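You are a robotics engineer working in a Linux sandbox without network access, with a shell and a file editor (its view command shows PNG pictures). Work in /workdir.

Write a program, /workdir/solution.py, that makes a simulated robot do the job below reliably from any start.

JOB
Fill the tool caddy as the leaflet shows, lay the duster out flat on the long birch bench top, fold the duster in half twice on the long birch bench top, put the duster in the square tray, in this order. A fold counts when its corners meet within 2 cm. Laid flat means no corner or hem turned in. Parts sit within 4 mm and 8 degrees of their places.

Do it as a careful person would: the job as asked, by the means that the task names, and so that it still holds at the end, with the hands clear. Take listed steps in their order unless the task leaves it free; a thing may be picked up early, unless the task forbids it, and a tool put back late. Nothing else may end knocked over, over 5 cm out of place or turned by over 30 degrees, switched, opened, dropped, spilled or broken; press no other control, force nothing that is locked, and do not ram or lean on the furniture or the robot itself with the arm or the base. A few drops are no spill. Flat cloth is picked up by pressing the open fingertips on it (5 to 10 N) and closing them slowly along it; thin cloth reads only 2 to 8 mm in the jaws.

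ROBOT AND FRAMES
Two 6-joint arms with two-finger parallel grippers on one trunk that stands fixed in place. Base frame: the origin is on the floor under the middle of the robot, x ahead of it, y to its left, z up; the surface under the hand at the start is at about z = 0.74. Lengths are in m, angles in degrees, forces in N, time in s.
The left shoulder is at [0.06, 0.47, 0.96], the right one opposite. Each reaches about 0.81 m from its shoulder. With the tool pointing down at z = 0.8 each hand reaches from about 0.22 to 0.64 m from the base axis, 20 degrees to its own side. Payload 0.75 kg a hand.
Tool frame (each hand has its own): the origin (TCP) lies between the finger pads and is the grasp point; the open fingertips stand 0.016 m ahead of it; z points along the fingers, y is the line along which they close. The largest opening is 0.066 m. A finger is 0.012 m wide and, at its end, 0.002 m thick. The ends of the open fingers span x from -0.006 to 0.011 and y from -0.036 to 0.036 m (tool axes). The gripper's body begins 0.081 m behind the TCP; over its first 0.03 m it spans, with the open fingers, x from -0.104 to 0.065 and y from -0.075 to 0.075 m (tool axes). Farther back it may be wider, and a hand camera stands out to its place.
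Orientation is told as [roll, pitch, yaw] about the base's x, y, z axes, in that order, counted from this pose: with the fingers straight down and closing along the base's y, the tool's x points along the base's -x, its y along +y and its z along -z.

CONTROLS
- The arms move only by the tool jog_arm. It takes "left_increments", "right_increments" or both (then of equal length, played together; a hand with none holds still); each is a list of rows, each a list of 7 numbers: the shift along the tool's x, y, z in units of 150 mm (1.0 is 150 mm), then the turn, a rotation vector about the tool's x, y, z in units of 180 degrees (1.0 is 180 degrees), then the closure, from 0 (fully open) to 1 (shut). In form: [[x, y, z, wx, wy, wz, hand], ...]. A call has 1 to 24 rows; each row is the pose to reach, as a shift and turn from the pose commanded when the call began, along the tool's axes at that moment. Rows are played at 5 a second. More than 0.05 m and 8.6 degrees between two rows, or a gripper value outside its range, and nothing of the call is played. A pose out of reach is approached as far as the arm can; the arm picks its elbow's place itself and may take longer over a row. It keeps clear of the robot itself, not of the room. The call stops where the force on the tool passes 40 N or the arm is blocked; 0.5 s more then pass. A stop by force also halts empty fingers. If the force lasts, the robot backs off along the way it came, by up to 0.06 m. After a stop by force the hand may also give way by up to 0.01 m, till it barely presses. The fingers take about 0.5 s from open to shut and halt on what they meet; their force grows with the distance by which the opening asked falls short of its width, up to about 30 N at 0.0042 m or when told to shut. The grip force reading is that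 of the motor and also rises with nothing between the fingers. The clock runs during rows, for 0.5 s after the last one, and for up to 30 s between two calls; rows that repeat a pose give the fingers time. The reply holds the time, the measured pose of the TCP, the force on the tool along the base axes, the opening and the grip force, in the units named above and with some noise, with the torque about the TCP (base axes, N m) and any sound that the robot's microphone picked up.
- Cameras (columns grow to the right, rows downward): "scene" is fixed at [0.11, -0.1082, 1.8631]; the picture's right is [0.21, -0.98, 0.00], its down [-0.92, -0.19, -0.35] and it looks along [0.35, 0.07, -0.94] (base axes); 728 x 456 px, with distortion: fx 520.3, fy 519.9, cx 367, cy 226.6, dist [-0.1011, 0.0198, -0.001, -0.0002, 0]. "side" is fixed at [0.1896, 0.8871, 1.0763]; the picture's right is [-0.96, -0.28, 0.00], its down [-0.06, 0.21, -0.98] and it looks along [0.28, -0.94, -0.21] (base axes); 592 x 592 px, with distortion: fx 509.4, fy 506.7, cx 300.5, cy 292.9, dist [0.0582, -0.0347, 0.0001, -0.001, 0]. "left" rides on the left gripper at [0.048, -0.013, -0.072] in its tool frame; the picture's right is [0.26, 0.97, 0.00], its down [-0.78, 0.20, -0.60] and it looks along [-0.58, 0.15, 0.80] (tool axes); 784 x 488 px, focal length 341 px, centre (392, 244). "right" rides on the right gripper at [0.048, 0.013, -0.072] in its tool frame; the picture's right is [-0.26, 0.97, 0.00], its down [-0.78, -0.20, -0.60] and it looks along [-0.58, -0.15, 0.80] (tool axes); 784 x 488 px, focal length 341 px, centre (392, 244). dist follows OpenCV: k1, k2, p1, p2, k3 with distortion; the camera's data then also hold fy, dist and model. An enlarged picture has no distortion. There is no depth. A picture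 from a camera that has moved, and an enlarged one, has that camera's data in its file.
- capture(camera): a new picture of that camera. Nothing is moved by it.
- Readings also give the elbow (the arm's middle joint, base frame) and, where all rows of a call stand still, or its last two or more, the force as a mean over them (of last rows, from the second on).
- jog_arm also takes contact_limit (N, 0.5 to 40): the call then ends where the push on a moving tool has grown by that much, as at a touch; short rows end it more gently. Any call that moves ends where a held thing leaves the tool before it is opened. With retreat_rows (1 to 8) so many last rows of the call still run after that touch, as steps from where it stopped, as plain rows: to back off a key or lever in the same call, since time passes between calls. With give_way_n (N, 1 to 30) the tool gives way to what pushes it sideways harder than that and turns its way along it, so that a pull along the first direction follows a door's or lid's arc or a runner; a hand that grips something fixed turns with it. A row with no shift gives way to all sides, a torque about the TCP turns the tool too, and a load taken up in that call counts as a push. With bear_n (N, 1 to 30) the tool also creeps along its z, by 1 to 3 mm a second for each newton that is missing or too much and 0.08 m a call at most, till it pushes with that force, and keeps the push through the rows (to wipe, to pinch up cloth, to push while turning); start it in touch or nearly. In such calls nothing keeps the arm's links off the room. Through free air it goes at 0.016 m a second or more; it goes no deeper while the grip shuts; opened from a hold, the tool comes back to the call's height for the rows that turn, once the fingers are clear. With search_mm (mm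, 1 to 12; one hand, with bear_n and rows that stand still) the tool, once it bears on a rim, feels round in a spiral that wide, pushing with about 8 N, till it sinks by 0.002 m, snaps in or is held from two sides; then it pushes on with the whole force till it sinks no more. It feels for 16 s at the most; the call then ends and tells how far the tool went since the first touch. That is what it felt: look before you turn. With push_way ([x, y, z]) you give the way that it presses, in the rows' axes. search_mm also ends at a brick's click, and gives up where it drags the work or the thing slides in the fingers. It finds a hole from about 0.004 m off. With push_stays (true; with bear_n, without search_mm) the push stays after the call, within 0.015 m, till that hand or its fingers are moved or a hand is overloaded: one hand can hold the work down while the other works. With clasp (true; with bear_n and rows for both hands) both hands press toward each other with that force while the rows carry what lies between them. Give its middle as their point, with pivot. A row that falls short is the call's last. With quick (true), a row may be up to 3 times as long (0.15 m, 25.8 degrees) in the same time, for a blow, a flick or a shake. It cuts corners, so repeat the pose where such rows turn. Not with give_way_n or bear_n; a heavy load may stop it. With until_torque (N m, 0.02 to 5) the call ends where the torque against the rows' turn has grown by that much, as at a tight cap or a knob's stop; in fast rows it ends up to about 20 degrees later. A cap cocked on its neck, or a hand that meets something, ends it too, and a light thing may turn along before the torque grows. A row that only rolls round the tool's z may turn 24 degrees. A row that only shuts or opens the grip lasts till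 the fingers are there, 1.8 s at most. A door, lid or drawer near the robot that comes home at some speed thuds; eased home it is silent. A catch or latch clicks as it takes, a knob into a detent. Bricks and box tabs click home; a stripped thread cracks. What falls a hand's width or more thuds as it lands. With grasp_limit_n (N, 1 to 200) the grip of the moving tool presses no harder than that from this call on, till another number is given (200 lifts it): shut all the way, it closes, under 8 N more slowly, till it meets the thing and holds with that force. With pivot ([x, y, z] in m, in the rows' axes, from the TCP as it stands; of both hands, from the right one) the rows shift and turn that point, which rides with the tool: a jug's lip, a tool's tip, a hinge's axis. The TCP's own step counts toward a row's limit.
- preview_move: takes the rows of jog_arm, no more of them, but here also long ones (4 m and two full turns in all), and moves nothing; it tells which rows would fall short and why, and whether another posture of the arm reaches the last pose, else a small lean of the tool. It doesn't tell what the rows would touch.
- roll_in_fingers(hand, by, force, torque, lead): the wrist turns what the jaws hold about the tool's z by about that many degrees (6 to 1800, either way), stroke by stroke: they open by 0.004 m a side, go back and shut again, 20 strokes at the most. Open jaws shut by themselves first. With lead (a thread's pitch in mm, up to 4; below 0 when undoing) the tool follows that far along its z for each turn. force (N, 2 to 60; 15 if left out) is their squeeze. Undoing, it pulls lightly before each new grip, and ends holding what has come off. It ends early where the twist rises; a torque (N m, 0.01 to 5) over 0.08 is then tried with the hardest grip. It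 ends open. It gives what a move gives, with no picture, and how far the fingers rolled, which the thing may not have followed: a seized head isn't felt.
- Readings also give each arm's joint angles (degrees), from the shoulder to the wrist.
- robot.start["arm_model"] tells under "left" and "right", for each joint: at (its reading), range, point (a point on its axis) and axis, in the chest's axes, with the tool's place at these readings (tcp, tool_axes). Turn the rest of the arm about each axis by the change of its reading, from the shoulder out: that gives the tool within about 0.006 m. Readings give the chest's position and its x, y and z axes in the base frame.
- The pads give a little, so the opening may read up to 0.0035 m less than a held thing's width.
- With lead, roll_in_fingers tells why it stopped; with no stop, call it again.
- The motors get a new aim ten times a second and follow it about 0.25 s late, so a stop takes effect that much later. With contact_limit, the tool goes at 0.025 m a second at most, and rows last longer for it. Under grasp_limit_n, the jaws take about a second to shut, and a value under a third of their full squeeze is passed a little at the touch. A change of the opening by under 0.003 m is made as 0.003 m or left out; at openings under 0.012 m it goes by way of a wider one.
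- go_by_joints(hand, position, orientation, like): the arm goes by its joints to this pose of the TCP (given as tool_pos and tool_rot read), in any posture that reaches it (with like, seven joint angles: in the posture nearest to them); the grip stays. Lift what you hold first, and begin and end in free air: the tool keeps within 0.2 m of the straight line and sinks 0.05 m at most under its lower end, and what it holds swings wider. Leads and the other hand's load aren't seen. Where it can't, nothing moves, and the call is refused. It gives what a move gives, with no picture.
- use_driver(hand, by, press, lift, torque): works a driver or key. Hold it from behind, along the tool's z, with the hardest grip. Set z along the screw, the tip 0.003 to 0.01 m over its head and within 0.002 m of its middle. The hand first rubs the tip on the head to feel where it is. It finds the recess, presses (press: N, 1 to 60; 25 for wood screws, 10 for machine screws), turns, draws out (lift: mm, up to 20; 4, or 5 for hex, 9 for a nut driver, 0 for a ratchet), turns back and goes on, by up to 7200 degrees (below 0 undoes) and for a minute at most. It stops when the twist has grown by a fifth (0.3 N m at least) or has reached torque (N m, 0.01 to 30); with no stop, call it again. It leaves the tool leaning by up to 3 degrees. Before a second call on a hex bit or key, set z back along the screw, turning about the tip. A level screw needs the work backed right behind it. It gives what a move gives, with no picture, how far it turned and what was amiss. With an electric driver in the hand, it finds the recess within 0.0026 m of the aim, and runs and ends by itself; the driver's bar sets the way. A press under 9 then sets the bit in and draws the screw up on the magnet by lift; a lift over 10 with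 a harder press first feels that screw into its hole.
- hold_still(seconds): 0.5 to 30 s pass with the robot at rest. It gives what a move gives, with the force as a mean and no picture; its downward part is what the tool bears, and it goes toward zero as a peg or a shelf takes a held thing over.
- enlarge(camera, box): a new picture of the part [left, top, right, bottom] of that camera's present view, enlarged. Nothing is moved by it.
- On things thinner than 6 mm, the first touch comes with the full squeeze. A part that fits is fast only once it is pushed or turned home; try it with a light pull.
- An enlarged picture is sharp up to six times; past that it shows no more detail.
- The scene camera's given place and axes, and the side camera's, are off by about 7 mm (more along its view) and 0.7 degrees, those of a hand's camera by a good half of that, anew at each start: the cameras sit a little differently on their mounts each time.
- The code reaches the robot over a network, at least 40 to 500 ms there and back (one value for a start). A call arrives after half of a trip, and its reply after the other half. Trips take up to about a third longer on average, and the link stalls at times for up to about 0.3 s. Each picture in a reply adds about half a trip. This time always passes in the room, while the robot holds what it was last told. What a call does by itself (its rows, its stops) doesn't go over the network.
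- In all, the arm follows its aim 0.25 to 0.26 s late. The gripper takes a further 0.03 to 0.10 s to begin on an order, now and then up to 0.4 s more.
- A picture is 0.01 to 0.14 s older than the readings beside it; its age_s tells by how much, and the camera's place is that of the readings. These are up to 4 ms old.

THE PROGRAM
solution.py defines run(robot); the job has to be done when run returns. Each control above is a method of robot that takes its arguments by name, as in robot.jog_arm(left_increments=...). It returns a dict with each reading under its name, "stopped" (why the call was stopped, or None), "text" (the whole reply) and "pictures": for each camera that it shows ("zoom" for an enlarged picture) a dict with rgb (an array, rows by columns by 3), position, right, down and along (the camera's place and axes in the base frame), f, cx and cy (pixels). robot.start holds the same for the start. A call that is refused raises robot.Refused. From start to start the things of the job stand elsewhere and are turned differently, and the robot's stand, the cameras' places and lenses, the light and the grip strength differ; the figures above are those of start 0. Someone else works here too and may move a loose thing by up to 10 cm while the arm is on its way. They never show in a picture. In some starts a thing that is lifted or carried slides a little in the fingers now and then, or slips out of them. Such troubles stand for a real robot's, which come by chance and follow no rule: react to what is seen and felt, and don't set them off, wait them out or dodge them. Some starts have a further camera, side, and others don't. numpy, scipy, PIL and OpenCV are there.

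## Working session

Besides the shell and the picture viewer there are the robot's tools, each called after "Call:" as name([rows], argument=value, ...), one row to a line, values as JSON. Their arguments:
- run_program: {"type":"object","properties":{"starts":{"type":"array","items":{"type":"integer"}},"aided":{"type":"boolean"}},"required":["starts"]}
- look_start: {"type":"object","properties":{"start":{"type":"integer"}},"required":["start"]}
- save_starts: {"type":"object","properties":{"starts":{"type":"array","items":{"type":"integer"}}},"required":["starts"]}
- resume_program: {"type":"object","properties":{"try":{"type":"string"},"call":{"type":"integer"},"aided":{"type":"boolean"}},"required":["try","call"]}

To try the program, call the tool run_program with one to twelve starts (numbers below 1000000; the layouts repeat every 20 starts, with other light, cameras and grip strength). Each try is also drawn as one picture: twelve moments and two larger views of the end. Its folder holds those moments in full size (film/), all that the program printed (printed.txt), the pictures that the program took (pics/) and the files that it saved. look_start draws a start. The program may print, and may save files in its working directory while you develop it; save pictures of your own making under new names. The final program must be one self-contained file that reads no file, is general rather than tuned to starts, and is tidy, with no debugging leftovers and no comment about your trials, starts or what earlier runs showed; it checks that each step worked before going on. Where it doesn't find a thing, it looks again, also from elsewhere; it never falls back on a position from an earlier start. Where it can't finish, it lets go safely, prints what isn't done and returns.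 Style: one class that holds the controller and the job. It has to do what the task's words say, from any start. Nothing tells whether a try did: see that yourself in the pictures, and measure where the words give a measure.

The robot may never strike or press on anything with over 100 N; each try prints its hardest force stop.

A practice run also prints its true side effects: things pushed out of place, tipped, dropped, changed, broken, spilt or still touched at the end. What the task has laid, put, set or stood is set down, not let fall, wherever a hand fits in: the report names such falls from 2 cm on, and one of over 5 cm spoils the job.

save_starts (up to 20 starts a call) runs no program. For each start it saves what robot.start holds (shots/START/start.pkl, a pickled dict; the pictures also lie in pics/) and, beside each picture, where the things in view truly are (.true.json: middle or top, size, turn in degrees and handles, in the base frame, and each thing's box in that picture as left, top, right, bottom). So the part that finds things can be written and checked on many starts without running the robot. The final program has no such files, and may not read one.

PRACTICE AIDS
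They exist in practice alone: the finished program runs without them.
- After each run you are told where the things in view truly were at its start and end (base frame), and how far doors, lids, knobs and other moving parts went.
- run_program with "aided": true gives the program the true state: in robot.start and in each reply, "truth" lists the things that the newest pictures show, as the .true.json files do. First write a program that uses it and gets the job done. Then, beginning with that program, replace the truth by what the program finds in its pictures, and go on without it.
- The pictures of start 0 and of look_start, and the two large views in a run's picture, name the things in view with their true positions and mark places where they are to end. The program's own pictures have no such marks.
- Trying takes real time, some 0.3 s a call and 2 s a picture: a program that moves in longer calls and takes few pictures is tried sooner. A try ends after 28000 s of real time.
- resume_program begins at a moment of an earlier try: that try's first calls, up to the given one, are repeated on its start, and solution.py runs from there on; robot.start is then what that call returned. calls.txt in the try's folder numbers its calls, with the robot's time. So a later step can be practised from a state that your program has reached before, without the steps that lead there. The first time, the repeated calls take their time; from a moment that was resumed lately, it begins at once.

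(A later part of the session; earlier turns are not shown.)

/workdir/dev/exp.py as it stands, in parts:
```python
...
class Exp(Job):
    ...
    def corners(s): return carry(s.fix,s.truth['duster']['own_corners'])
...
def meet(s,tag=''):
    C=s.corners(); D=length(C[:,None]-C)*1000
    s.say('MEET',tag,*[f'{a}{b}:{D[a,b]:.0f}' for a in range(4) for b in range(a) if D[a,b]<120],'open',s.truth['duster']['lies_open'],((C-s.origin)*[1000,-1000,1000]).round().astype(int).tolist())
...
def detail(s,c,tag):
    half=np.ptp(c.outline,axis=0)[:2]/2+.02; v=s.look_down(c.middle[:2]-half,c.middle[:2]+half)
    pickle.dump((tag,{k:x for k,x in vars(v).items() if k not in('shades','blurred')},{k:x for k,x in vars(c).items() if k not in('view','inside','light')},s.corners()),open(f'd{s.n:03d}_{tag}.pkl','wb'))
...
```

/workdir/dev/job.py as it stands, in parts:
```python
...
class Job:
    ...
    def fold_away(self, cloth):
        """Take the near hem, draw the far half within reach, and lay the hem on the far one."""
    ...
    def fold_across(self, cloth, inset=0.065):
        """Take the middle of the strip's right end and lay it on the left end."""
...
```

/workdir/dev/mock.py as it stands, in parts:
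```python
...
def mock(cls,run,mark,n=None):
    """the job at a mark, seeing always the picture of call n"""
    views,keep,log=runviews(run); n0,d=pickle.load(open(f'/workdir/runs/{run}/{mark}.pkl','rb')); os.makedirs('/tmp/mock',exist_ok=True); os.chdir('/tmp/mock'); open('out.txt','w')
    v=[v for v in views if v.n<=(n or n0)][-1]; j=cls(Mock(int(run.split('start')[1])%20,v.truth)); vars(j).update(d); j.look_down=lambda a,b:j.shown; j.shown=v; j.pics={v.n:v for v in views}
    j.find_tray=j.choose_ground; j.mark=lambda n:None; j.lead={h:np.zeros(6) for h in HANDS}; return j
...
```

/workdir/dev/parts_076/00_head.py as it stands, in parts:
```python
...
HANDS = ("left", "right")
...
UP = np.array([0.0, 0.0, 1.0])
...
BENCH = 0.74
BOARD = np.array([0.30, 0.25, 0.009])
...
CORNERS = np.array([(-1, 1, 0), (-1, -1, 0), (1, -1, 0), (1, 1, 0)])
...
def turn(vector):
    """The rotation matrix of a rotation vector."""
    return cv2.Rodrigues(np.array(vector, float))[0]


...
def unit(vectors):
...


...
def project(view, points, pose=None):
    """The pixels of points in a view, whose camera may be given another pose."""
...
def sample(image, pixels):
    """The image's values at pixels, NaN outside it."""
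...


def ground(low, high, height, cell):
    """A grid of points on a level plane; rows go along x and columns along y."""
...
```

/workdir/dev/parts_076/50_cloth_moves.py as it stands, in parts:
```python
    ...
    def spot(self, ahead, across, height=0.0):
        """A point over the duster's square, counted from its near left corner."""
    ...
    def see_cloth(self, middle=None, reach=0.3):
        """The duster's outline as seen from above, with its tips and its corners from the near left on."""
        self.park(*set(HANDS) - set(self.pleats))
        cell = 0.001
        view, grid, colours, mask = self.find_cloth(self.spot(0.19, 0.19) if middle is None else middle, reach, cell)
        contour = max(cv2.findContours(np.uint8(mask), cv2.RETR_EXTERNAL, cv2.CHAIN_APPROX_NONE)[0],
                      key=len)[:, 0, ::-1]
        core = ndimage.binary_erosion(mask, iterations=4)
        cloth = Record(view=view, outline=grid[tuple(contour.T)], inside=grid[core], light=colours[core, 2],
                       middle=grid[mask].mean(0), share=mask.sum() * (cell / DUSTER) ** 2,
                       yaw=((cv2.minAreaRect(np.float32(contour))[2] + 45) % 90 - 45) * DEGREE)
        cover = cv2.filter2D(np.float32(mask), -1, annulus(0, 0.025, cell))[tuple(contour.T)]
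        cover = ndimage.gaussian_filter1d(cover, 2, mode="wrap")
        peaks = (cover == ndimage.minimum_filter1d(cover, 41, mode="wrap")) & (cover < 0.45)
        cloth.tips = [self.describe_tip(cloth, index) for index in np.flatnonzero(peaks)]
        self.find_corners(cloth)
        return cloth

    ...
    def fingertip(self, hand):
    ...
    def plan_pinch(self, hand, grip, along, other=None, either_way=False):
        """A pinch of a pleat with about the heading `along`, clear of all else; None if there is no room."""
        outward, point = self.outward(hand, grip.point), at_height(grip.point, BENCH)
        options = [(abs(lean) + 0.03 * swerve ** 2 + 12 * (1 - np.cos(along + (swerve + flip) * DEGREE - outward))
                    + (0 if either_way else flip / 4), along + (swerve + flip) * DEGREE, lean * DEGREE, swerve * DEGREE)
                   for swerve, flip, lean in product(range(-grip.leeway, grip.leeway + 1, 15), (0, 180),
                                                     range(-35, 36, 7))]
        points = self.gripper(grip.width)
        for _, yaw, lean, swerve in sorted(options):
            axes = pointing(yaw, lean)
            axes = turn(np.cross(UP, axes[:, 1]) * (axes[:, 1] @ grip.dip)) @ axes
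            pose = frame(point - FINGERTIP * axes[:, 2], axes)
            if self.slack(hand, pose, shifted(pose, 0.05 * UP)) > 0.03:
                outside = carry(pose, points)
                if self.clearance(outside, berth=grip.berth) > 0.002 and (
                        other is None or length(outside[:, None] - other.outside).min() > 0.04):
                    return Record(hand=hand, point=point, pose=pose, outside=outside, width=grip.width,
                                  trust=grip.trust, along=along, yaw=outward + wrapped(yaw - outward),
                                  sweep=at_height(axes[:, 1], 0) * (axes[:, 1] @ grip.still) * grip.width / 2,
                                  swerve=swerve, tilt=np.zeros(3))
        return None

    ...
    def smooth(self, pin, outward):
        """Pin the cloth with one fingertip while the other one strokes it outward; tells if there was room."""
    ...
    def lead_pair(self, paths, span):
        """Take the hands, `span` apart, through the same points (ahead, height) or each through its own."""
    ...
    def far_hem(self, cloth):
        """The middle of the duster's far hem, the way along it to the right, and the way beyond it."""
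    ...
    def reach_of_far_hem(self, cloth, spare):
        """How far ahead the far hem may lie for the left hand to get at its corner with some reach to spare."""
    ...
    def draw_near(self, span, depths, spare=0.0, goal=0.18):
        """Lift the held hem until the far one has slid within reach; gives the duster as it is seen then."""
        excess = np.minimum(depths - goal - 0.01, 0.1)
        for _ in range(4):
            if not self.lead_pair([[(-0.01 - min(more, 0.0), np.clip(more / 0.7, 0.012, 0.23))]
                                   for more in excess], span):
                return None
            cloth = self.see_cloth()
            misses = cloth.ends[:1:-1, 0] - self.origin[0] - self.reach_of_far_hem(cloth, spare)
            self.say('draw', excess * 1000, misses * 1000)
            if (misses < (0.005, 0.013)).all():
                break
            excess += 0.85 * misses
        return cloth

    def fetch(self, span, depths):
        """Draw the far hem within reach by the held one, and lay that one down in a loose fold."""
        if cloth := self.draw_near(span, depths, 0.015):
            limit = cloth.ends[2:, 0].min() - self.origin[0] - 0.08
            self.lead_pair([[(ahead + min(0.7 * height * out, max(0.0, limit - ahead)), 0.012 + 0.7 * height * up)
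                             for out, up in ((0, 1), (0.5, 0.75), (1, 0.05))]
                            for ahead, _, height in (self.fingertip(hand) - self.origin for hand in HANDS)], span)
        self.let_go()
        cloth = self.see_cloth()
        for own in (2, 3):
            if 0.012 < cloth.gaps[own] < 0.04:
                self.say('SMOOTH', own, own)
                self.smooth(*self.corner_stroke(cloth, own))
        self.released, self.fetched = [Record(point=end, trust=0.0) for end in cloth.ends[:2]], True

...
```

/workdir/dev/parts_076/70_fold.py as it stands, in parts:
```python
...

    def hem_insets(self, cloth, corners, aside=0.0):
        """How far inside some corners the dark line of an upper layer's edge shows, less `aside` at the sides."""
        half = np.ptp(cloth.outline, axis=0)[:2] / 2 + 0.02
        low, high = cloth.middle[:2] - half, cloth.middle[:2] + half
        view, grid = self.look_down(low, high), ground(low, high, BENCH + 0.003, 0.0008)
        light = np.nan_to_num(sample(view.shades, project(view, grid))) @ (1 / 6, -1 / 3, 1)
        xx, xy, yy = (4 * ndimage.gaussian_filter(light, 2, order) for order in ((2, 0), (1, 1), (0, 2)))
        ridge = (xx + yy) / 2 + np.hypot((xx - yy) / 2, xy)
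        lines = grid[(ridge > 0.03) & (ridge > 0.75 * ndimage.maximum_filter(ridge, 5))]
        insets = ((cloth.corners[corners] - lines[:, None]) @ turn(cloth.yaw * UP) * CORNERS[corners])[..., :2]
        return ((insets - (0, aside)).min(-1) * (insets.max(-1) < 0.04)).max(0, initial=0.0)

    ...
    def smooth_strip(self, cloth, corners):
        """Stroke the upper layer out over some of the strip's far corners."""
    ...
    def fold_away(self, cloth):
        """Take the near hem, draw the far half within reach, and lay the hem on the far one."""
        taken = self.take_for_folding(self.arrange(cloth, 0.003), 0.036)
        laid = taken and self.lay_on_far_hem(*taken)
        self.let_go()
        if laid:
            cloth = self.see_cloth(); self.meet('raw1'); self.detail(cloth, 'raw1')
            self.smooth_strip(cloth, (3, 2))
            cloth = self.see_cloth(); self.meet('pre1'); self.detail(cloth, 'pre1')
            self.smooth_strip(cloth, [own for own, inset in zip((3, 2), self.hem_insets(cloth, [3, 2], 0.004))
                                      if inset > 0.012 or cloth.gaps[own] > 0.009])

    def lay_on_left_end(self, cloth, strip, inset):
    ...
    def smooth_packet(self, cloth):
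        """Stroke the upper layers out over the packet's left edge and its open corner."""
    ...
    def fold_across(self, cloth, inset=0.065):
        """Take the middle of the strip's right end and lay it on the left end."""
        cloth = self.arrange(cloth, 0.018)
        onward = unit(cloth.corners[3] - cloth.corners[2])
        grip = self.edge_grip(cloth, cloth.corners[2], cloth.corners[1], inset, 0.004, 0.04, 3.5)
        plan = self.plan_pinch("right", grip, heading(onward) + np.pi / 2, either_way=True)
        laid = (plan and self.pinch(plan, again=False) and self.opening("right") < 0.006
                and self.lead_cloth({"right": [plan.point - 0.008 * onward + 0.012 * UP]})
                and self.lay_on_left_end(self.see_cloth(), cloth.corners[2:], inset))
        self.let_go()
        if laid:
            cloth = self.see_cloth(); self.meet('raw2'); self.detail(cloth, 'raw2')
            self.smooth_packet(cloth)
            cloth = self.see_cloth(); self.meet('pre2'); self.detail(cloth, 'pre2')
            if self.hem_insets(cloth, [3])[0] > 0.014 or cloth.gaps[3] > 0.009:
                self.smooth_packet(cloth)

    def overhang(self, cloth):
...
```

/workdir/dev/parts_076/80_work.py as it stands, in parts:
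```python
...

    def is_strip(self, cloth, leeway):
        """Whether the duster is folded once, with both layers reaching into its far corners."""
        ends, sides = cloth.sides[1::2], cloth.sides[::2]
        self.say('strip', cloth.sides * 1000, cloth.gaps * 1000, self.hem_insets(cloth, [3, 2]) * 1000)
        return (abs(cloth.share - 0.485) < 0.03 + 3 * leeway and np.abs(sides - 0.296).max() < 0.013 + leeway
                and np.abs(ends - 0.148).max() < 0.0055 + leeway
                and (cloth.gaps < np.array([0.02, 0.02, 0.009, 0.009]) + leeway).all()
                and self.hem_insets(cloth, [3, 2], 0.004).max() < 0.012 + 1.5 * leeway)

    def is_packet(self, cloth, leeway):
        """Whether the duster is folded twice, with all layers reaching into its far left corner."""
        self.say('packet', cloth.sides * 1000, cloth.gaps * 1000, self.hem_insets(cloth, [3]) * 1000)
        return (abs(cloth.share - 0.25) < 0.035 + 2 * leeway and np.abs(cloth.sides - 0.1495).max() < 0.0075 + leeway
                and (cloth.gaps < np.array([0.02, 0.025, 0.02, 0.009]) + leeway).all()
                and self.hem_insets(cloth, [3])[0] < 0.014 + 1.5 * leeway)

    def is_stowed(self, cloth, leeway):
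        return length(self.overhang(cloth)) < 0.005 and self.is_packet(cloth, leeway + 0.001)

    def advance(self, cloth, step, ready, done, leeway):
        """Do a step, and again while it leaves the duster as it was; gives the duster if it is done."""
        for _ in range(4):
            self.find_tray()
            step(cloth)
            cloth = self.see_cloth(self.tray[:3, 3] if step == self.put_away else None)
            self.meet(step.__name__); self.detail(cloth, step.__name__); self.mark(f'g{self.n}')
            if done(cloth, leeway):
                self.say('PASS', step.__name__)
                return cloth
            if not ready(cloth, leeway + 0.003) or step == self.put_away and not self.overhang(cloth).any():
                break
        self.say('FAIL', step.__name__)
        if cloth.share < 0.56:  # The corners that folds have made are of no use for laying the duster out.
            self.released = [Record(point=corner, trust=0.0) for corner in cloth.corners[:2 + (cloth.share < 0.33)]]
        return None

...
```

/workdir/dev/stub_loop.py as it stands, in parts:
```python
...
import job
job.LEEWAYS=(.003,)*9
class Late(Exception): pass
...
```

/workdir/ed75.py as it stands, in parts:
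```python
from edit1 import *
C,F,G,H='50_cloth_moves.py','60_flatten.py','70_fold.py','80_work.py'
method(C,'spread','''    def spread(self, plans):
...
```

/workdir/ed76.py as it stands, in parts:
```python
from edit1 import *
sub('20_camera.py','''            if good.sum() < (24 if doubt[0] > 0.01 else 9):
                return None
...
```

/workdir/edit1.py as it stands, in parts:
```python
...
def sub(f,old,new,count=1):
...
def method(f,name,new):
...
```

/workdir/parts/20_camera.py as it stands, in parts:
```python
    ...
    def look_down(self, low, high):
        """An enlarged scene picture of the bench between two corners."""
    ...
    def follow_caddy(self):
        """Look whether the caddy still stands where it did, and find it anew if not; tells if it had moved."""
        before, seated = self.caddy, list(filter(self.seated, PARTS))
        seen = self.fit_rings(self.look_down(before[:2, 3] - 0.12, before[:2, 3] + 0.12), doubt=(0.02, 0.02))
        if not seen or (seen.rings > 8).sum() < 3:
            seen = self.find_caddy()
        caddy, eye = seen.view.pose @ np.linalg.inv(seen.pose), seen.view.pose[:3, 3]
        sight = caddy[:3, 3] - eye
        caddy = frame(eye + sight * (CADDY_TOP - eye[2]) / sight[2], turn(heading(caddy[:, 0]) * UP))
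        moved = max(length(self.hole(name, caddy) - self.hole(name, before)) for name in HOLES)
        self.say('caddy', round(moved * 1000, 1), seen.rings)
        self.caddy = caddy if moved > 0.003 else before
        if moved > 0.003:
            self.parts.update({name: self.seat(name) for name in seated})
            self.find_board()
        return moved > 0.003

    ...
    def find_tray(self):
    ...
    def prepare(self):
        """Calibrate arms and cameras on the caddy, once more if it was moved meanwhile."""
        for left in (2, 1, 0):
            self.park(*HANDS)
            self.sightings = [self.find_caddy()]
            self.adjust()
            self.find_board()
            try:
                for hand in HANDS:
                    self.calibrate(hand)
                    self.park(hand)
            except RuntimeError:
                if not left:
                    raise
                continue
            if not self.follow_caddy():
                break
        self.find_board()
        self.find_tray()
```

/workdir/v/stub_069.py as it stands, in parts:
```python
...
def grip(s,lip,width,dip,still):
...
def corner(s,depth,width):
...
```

```bash
cd /workdir; cat > ed77.py <<'E'
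from edit1 import *
sub('20_camera.py','if not seen or (seen.rings > 8).sum() < 3:','if not seen or (seen.rings > 5).sum() < 3:')
sub('50_cloth_moves.py','''in product(range(-grip.leeway, grip.leeway + 1, 15), (0, 180),
                                                     range(-35, 36, 7))]''','''in product(range(-grip.leeway, grip.leeway + 1, 15),
                                                     (0,) if other else (0, 180), range(-35, 36, 7))]''')
sub('50_cloth_moves.py','''- self.reach_of_far_hem(cloth, spare)
''','''- self.reach_of_far_hem(cloth, spare) - (0, 1.5 * spare)
''')
sub('50_cloth_moves.py','excess += 0.85 * misses','excess += (0.85 - 10 * spare) * misses')
sub('50_cloth_moves.py','''            limit = cloth.ends[2:, 0].min() - self.origin[0] - 0.08
            self.lead_pair([[(ahead + min(0.7 * height * out, max(0.0, limit - ahead)), 0.012 + 0.7 * height * up)
                             for out, up in ((0, 1), (0.5, 0.75), (1, 0.05))]
                            for ahead, _, height in (self.fingertip(hand) - self.origin for hand in HANDS)], span)
''','''            # The far hem should stay bare, but the fold must not hang far over the bench's edge.
            far, brink = cloth.ends[:1:-1, 0] - self.origin[0], self.board[0, 3] - 0.215 - self.origin[0]
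            limits = np.maximum(far.min() - 0.08, 2 * brink + 0.28 - far)
            tips = [self.fingertip(hand) - self.origin for hand in HANDS]
            self.lead_pair([[(ahead + min(0.7 * height * out, max(0.0, limit - ahead)), 0.012 + 0.7 * height * up)
                             for out, up in ((0, 1), (0.5, 0.75), (1, 0.05))]
                            for (ahead, _, height), limit in zip(tips, limits)], span)
''')
sub('50_cloth_moves.py','cloth = Record(view=view, outline=grid[tuple(contour.T)], inside=grid[core], light=colours[core, 2],','cloth = Record(view=view, outline=grid[tuple(contour.T)], inside=grid[core], light=colours[core, 2], lines=None,')
method('70_fold.py','hem_insets','''    def dark_lines(self, cloth, corner):
        """The dark lines that the edges of upper layers draw, as distances inward from a corner's two sides."""
        if cloth.lines is None:
            half = np.ptp(cloth.outline, axis=0)[:2] / 2 + 0.02
            low, high = cloth.middle[:2] - half, cloth.middle[:2] + half
            view, grid = self.look_down(low, high), ground(low, high, BENCH + 0.003, 0.0008)
            light = np.nan_to_num(sample(view.shades, project(view, grid))) @ (1 / 6, -1 / 3, 1)
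            xx, xy, yy = (4 * ndimage.gaussian_filter(light, 2, order) for order in ((2, 0), (1, 1), (0, 2)))
            ridge = (xx + yy) / 2 + np.hypot((xx - yy) / 2, xy)
            cloth.lines = grid[(ridge > 0.03) & (ridge > 0.75 * ndimage.maximum_filter(ridge, 5))]
        return ((cloth.corners[corner] - cloth.lines) @ turn(cloth.yaw * UP) * CORNERS[corner])[:, :2]

    def hem_inset(self, cloth, corner, aside=0.0):
        """How far inside a corner an upper layer's edge shows, less `aside` at the left or right."""
        insets = self.dark_lines(cloth, corner)
        return (insets - (0, aside)).min(1)[insets.max(1) < 0.04].max(initial=0.0)

    def band_depth(self, cloth):
        """How far from the strip's far edge a hem that is turned back ends; 0 if none is."""
        deep, along = self.dark_lines(cloth, 3).T
        inside = (np.abs(deep - 0.08) < 0.04) & (np.abs(along - 0.145) < 0.125)
        return np.percentile(deep[inside], 90) if len(np.unique(np.round(along[inside] / 0.005))) > 22 else 0.0
''')
sub('70_fold.py','''            self.smooth_strip(cloth, (3, 2))
            cloth = self.see_cloth(); self.meet('pre1'); self.detail(cloth, 'pre1')
            self.smooth_strip(cloth, [own for own, inset in zip((3, 2), self.hem_insets(cloth, [3, 2], 0.004))
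                                      if inset > 0.012 or cloth.gaps[own] > 0.009])
''','''            if depth := self.band_depth(cloth):
                self.say('BAND', round(depth * 1000))
                _, along, onward = self.far_hem(cloth)
                for across in (0.15, 0.04, 0.26):
                    self.smooth(cloth.corners[3] + across * along - (depth + 0.01) * onward, onward); self.meet('b')
            self.smooth_strip(cloth, (3, 2))
            cloth = self.see_cloth(); self.meet('pre1'); self.detail(cloth, 'pre1')
            self.smooth_strip(cloth, [own for own in (3, 2)
                                      if self.hem_inset(cloth, own, 0.004) > 0.012 or cloth.gaps[own] > 0.009])
''')
sub('70_fold.py','''            if self.hem_insets(cloth, [3])[0] > 0.014 or cloth.gaps[3] > 0.009:
                self.smooth_packet(cloth)
''','''            if self.hem_inset(cloth, 0) > 0.015 or cloth.gaps[0] > 0.015:
                onward = unit(cloth.corners[3] - cloth.corners[2])
                inward = np.cross(UP, onward)
                self.smooth(cloth.corners[0] - 0.035 * onward - 0.072 * inward, unit(inward + 0.3 * onward))
                cloth = self.see_cloth(); self.meet('near2'); self.detail(cloth, 'near2')
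            if self.hem_inset(cloth, 3) > 0.014 or cloth.gaps[3] > 0.009:
                self.smooth_packet(cloth)
''')
method('80_work.py','is_strip','''    def is_strip(self, cloth, leeway):
        """Whether the duster is folded once, with both layers reaching into its far corners."""
        ends, sides = cloth.sides[1::2], cloth.sides[::2]
        self.say('strip', cloth.sides * 1000, cloth.gaps * 1000, np.array([self.hem_inset(cloth, own) for own in (3, 2)]) * 1000)
        return (abs(cloth.share - 0.485) < 0.04 + 3 * leeway and np.abs(sides - 0.296).max() < 0.016 + leeway
                and np.abs(ends - 0.148).max() < 0.008 + leeway
                and (cloth.gaps < np.array([0.023, 0.023, 0.012, 0.012]) + leeway).all()
                and max(self.hem_inset(cloth, own, 0.004) for own in (2, 3)) < 0.016 + 1.5 * leeway
                and not self.band_depth(cloth))
''')
method('80_work.py','is_packet','''    def is_packet(self, cloth, leeway, side=0.1495):
        """Whether the duster is folded twice, with all layers reaching into its far left corner."""
        self.say('packet', cloth.sides * 1000, cloth.gaps * 1000, np.array([self.hem_inset(cloth, own) for own in (3, 0)]) * 1000)
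        return (abs(cloth.share - 0.245) < 0.04 + 2 * leeway and np.abs(cloth.sides - side).max() < 0.009 + leeway
                and (cloth.gaps < np.array([0.023, 0.028, 0.023, 0.012]) + leeway).all()
                and self.hem_inset(cloth, 3) < 0.019 + 1.5 * leeway)
''')
sub('80_work.py','self.is_packet(cloth, leeway + 0.001)','self.is_packet(cloth, leeway, 0.1465)')
sub('80_work.py','''            self.find_tray()
            step(cloth)
''','''            step(cloth)
            self.find_tray()
''')
E
python ed77.py; grep -n "LEEWAYS\|MOST_LAYS\|^BOARD\|^PINCH_REACH\|^REACH" parts/00_head.py; grep -n hem_insets parts/*; python build.py; cat t12.py | head -50
```

```text
30:REACH = 0.768
31:PINCH_REACH = 0.68
38:BOARD = np.array([0.30, 0.25, 0.009])
40:BOARD_TOP = BENCH + BOARD[2]
78:MOST_LAYS = 30
79:LEEWAYS = (0.0, 0.001, 0.002, 0.003, 0.005, 0.008)  # For judging the folds, from round to round.
1924 lines 1883 final; 0 over 120
import sys; sys.path.insert(0,'/workdir/dev'); sys.path.insert(0,'/workdir')
from mock import *
from solution import X
import job
def out(n=1200): print('\n'.join(l[:150] for l in open('out.txt').read().split('\n') if not any(k in l for k in('MEET','] see','] held','MARK')))[-n:]); open('out.txt','w')
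j=mock(X,'070_start100','it417'); j.open_further(j.see_cloth(),0); out()
j=mock(X,'071_start121','flat0'); c=j.see_cloth(); print(j.is_flat(c),j.far_hem_is_whole(c)); t=j.take_for_folding(c,.036); j.shown=j.pics[355]; j.lay_on_far_hem(*t); j.let_go(); out()
n=[k for k in sorted(j.pics) if k>360]; print(n)
for k in n:
    j.shown=j.pics[k]
    try: c=j.see_cloth()
    except Exception as e: continue
    if .45<c.share<.52 and j.is_strip(c,.004): break
out(300); j.fold_across(c); out()
for k in n[::-1]:
    j.shown=j.pics[k]
    try: c=j.see_cloth()
    except Exception as e: continue
    if .22<c.share<.3 and j.is_packet(c,.004) and length(j.overhang(c))>.05: break
print(j.advance(c,j.put_away,j.is_packet,j.is_stowed,0)); out(500)
j=mock(X,'070_start101','it382',444); job.MOST_LAYS=1
try: j.flatten()
except RuntimeError as e: print(e)
out()
j=mock(X,'071_start128','caddy'); import re
L=open('/workdir/runs/071_start128/out.txt').read(); n=[int(x) for x in re.findall(r'\[(\d+) \S+ \S+ held',L)]; it=[int(x) for x in re.findall(r'MARK it(\d+)',L)]
j.shown=j.pics[it[3]]; c=j.see_cloth(); j.shown=j.pics[[k for k in n if k>it[1]][0]]; j.open_further(c,0); out()
j=mock(X,'072_start142','cal',42); j.letdowns=[]; j.follow_caddy=lambda:None; v=j.shown; j.balance(v); v.shades=v.shades-j.casts['scene']; j.survey(); out()
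print([(s[0].camera,s[0].pose[:3,3]*1000,s[1].round(2).tolist()) for s in j.sights(j.board[:2,3]-(.19,.25),j.board[:2,3]+(.19,.25),.07)])
j.parts['black tube']=shifted(j.parts['punch'],[0,.024,0]); j.parts['red tube']=shifted(j.parts['punch'],[0,-.024,0]); j.parts['yellow tube']=shifted(j.parts['punch'],[-.024,0,0]); j.fit_part('punch'); out(); print(j.letdowns)
```

```bash
cd /workdir; python - <<'E'
from edit1 import *
sub('50_cloth_moves.py','''            far, brink = cloth.ends[:1:-1, 0] - self.origin[0], self.board[0, 3] - 0.215 - self.origin[0]
''','''            far = cloth.ends[:1:-1, 0] - self.origin[0]
            brink = self.board[0, 3] - BOARD[0] / 2 - 0.065 - self.origin[0]
''')
sub('00_head.py','(0.0, 0.001, 0.002, 0.003, 0.005, 0.008)','(0.0,) * 7 + (0.002, 0.004, 0.007)')
E
python build.py; sed -i 's/job.LEEWAYS=(.003,)\*9/job.LEEWAYS=(0.,)*9/; s/>2900/>2750/' solution.py; cp solution.py dev/stub_loop.py; head -n 25 t12.py > t12b.py; cat >> t12b.py <<'E'
j=mock(X,'076_start185','flat502' if 0 else 'caddy'); j.shown=j.pics[min(k for k in j.pics if k>=522)]; c=j.see_cloth(); print(j.band_depth(c), j.is_strip(c,0))
j.take_for_folding=lambda *a:(1,); j.lay_on_far_hem=lambda *a:True; j.arrange=lambda c,n:c; j.fold_away(c); out(600)
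j=mock(X,'076_start184','caddy'); j.shown=j.pics[min(k for k in j.pics if k>=446)]; c=j.see_cloth(); j.lay_on_left_end=lambda *a:True; j.arrange=lambda c,n:c; j.pinch=lambda *a,**k:True; j.opening=lambda h:.002; j.lead_cloth=lambda *a:True; j.rub=lambda h,p,w:print('rub',h,(p[0][:3,3]-c.corners[0])*1000,(p[-1][:3,3]-p[0][:3,3])*2000); j.fold_across(c); out(600)
j=mock(X,'076_start189','caddy'); j.shown=j.pics[568]; c=j.see_cloth(); j.draw_near=lambda *a:c; j.lead_pair=lambda p,s:print(np.array(p)*1000); j.fingertip=lambda h:j.spot(-.01,0,.2); j.fetch(.26,None); out(300)
E
timeout 550 python t12b.py 2>&1 | tail -60 | cut -c1-170
```

```text
1925 lines 1884 final; 0 over 120
[9 37s 1r] hems [-9.1 -2. ]
[10 41s 1r] draw [100. 100.] [163.3 162.9]
[11 44s 1r] draw [238.8 238.4] [163.3 162.9]
[12 44s 1r] draw [377.6 376.9] [163.3 162.9]
[13 44s 1r] draw [516.4 515.3] [163.3 162.9]
[15 57s 1r] under [296.6 299.7] drift [-5. -5.] adv [18. 18.]
[16 60s 1r] fold1 l tip [297.  36.   6.] corner [ 12. -20.  -5.] r tip [305. 270.   4.] corner [ 6. 39. -3.]
[16 60s 1r] under2 [296.6 299.7]

[361, 375, 376, 392, 393, 410, 411, 430, 431, 448, 449, 450, 451, 452, 458, 466, 467, 476, 477, 478, 479, 480, 492, 493, 494, 495, 496, 508, 509, 529, 530, 541, 542]
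[20 78s 2r] strip [295.8 144.8 293.2 150. ] [3.3 8.7 2.9 4.3] [ 3.7 10.1]

[20 78s 2r] room 31 42 [ 0.  -5.6 -0. ] 1
[25 89s 2r] pinch right corner 3 78 lean 3/-180 w 1.8
[26 89s 2r] hem 8 293
[30 96s 2r] under 293 adv 23
[31 97s 2r] fold2 r tip [85. 21.  9.] corner [-63.  -7.  -8.]
[31 97s 2r] under2 292.9000178797743

None
80 w 1.8
[53 150s 4r] packet [150.2 152.9 151.4 151.2] [4.9 3.4 4.9 4. ] [9.2 7.2]
[58 159s 4r] pinch right corner 3 132 lean 0/-180 w 1.8
[64 173s 5r] packet [150.2 152.9 151.4 151.2] [4.9 3.4 4.9 4. ] [9.2 7.2]
[69 182s 5r] pinch right corner 3 132 lean 0/-180 w 1.8
[75 196s 5r] packet [150.2 152.9 151.4 151.2] [4.9 3.4 4.9 4. ] [9.2 7.2]
[80 205s 5r] pinch right corner 3 132 lean 0/-180 w 1.8
[86 219s 5r] packet [150.2 152.9 151.4 151.2] [4.9 3.4 4.9 4. ] [9.2 7.2]
[86 219s 5r] FAIL put_away

the duster did not come out flat
[1 7s 0r] SLIDE 57
[8 29s 1r] SMOOTH 1 2
[12 40s 1r] SMOOTH 0 3
[17 54s 1r] SMOOTH 1 1
[19 60s 3r] SPREAD 1.8 0.8 0.0
[26 86s 3r] pinch left corner 0 41 lean 35/-30 w 1.8
[26 86s 3r] pinch right corner 1 31 lean 35/45 w 1.8
[33 108s 3r] hems [112.2 108.2] -1 0.266 True
[34 109s 3r] draw [-2.2  1.8] [88.6 70.9]
[35 112s 3r] draw [59.8 51.4] [88.6 70.9]
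[36 114s 4r] draw [121.8 101. ] [88.6 70.9]
[37 117s 4r] draw [183.8 150.6] [88.6 70.9]

0.08415583310176784 False
[1 7s 0r] strip [301.  141.8 297.4 149.1] [3.6 2.3 6.5 8.4] [7.6 9.2]
[1 7s 0r] BAND 84

rub right [ 76.2 -56.7  16. ] [-1.2 61.9  0. ]
rub right [110.6 -35.5  14.9] [42.8 25.8  0. ]
rub right [ 71.4 -33.2  16. ] [-59.7  16.6   0. ]

[[[-10.  152. ]
  [ 56.  117. ]
  [ 56.   19. ]]

 [[-10.  152. ]
  [ 60.  117. ]
  [115.3  19. ]]]
```

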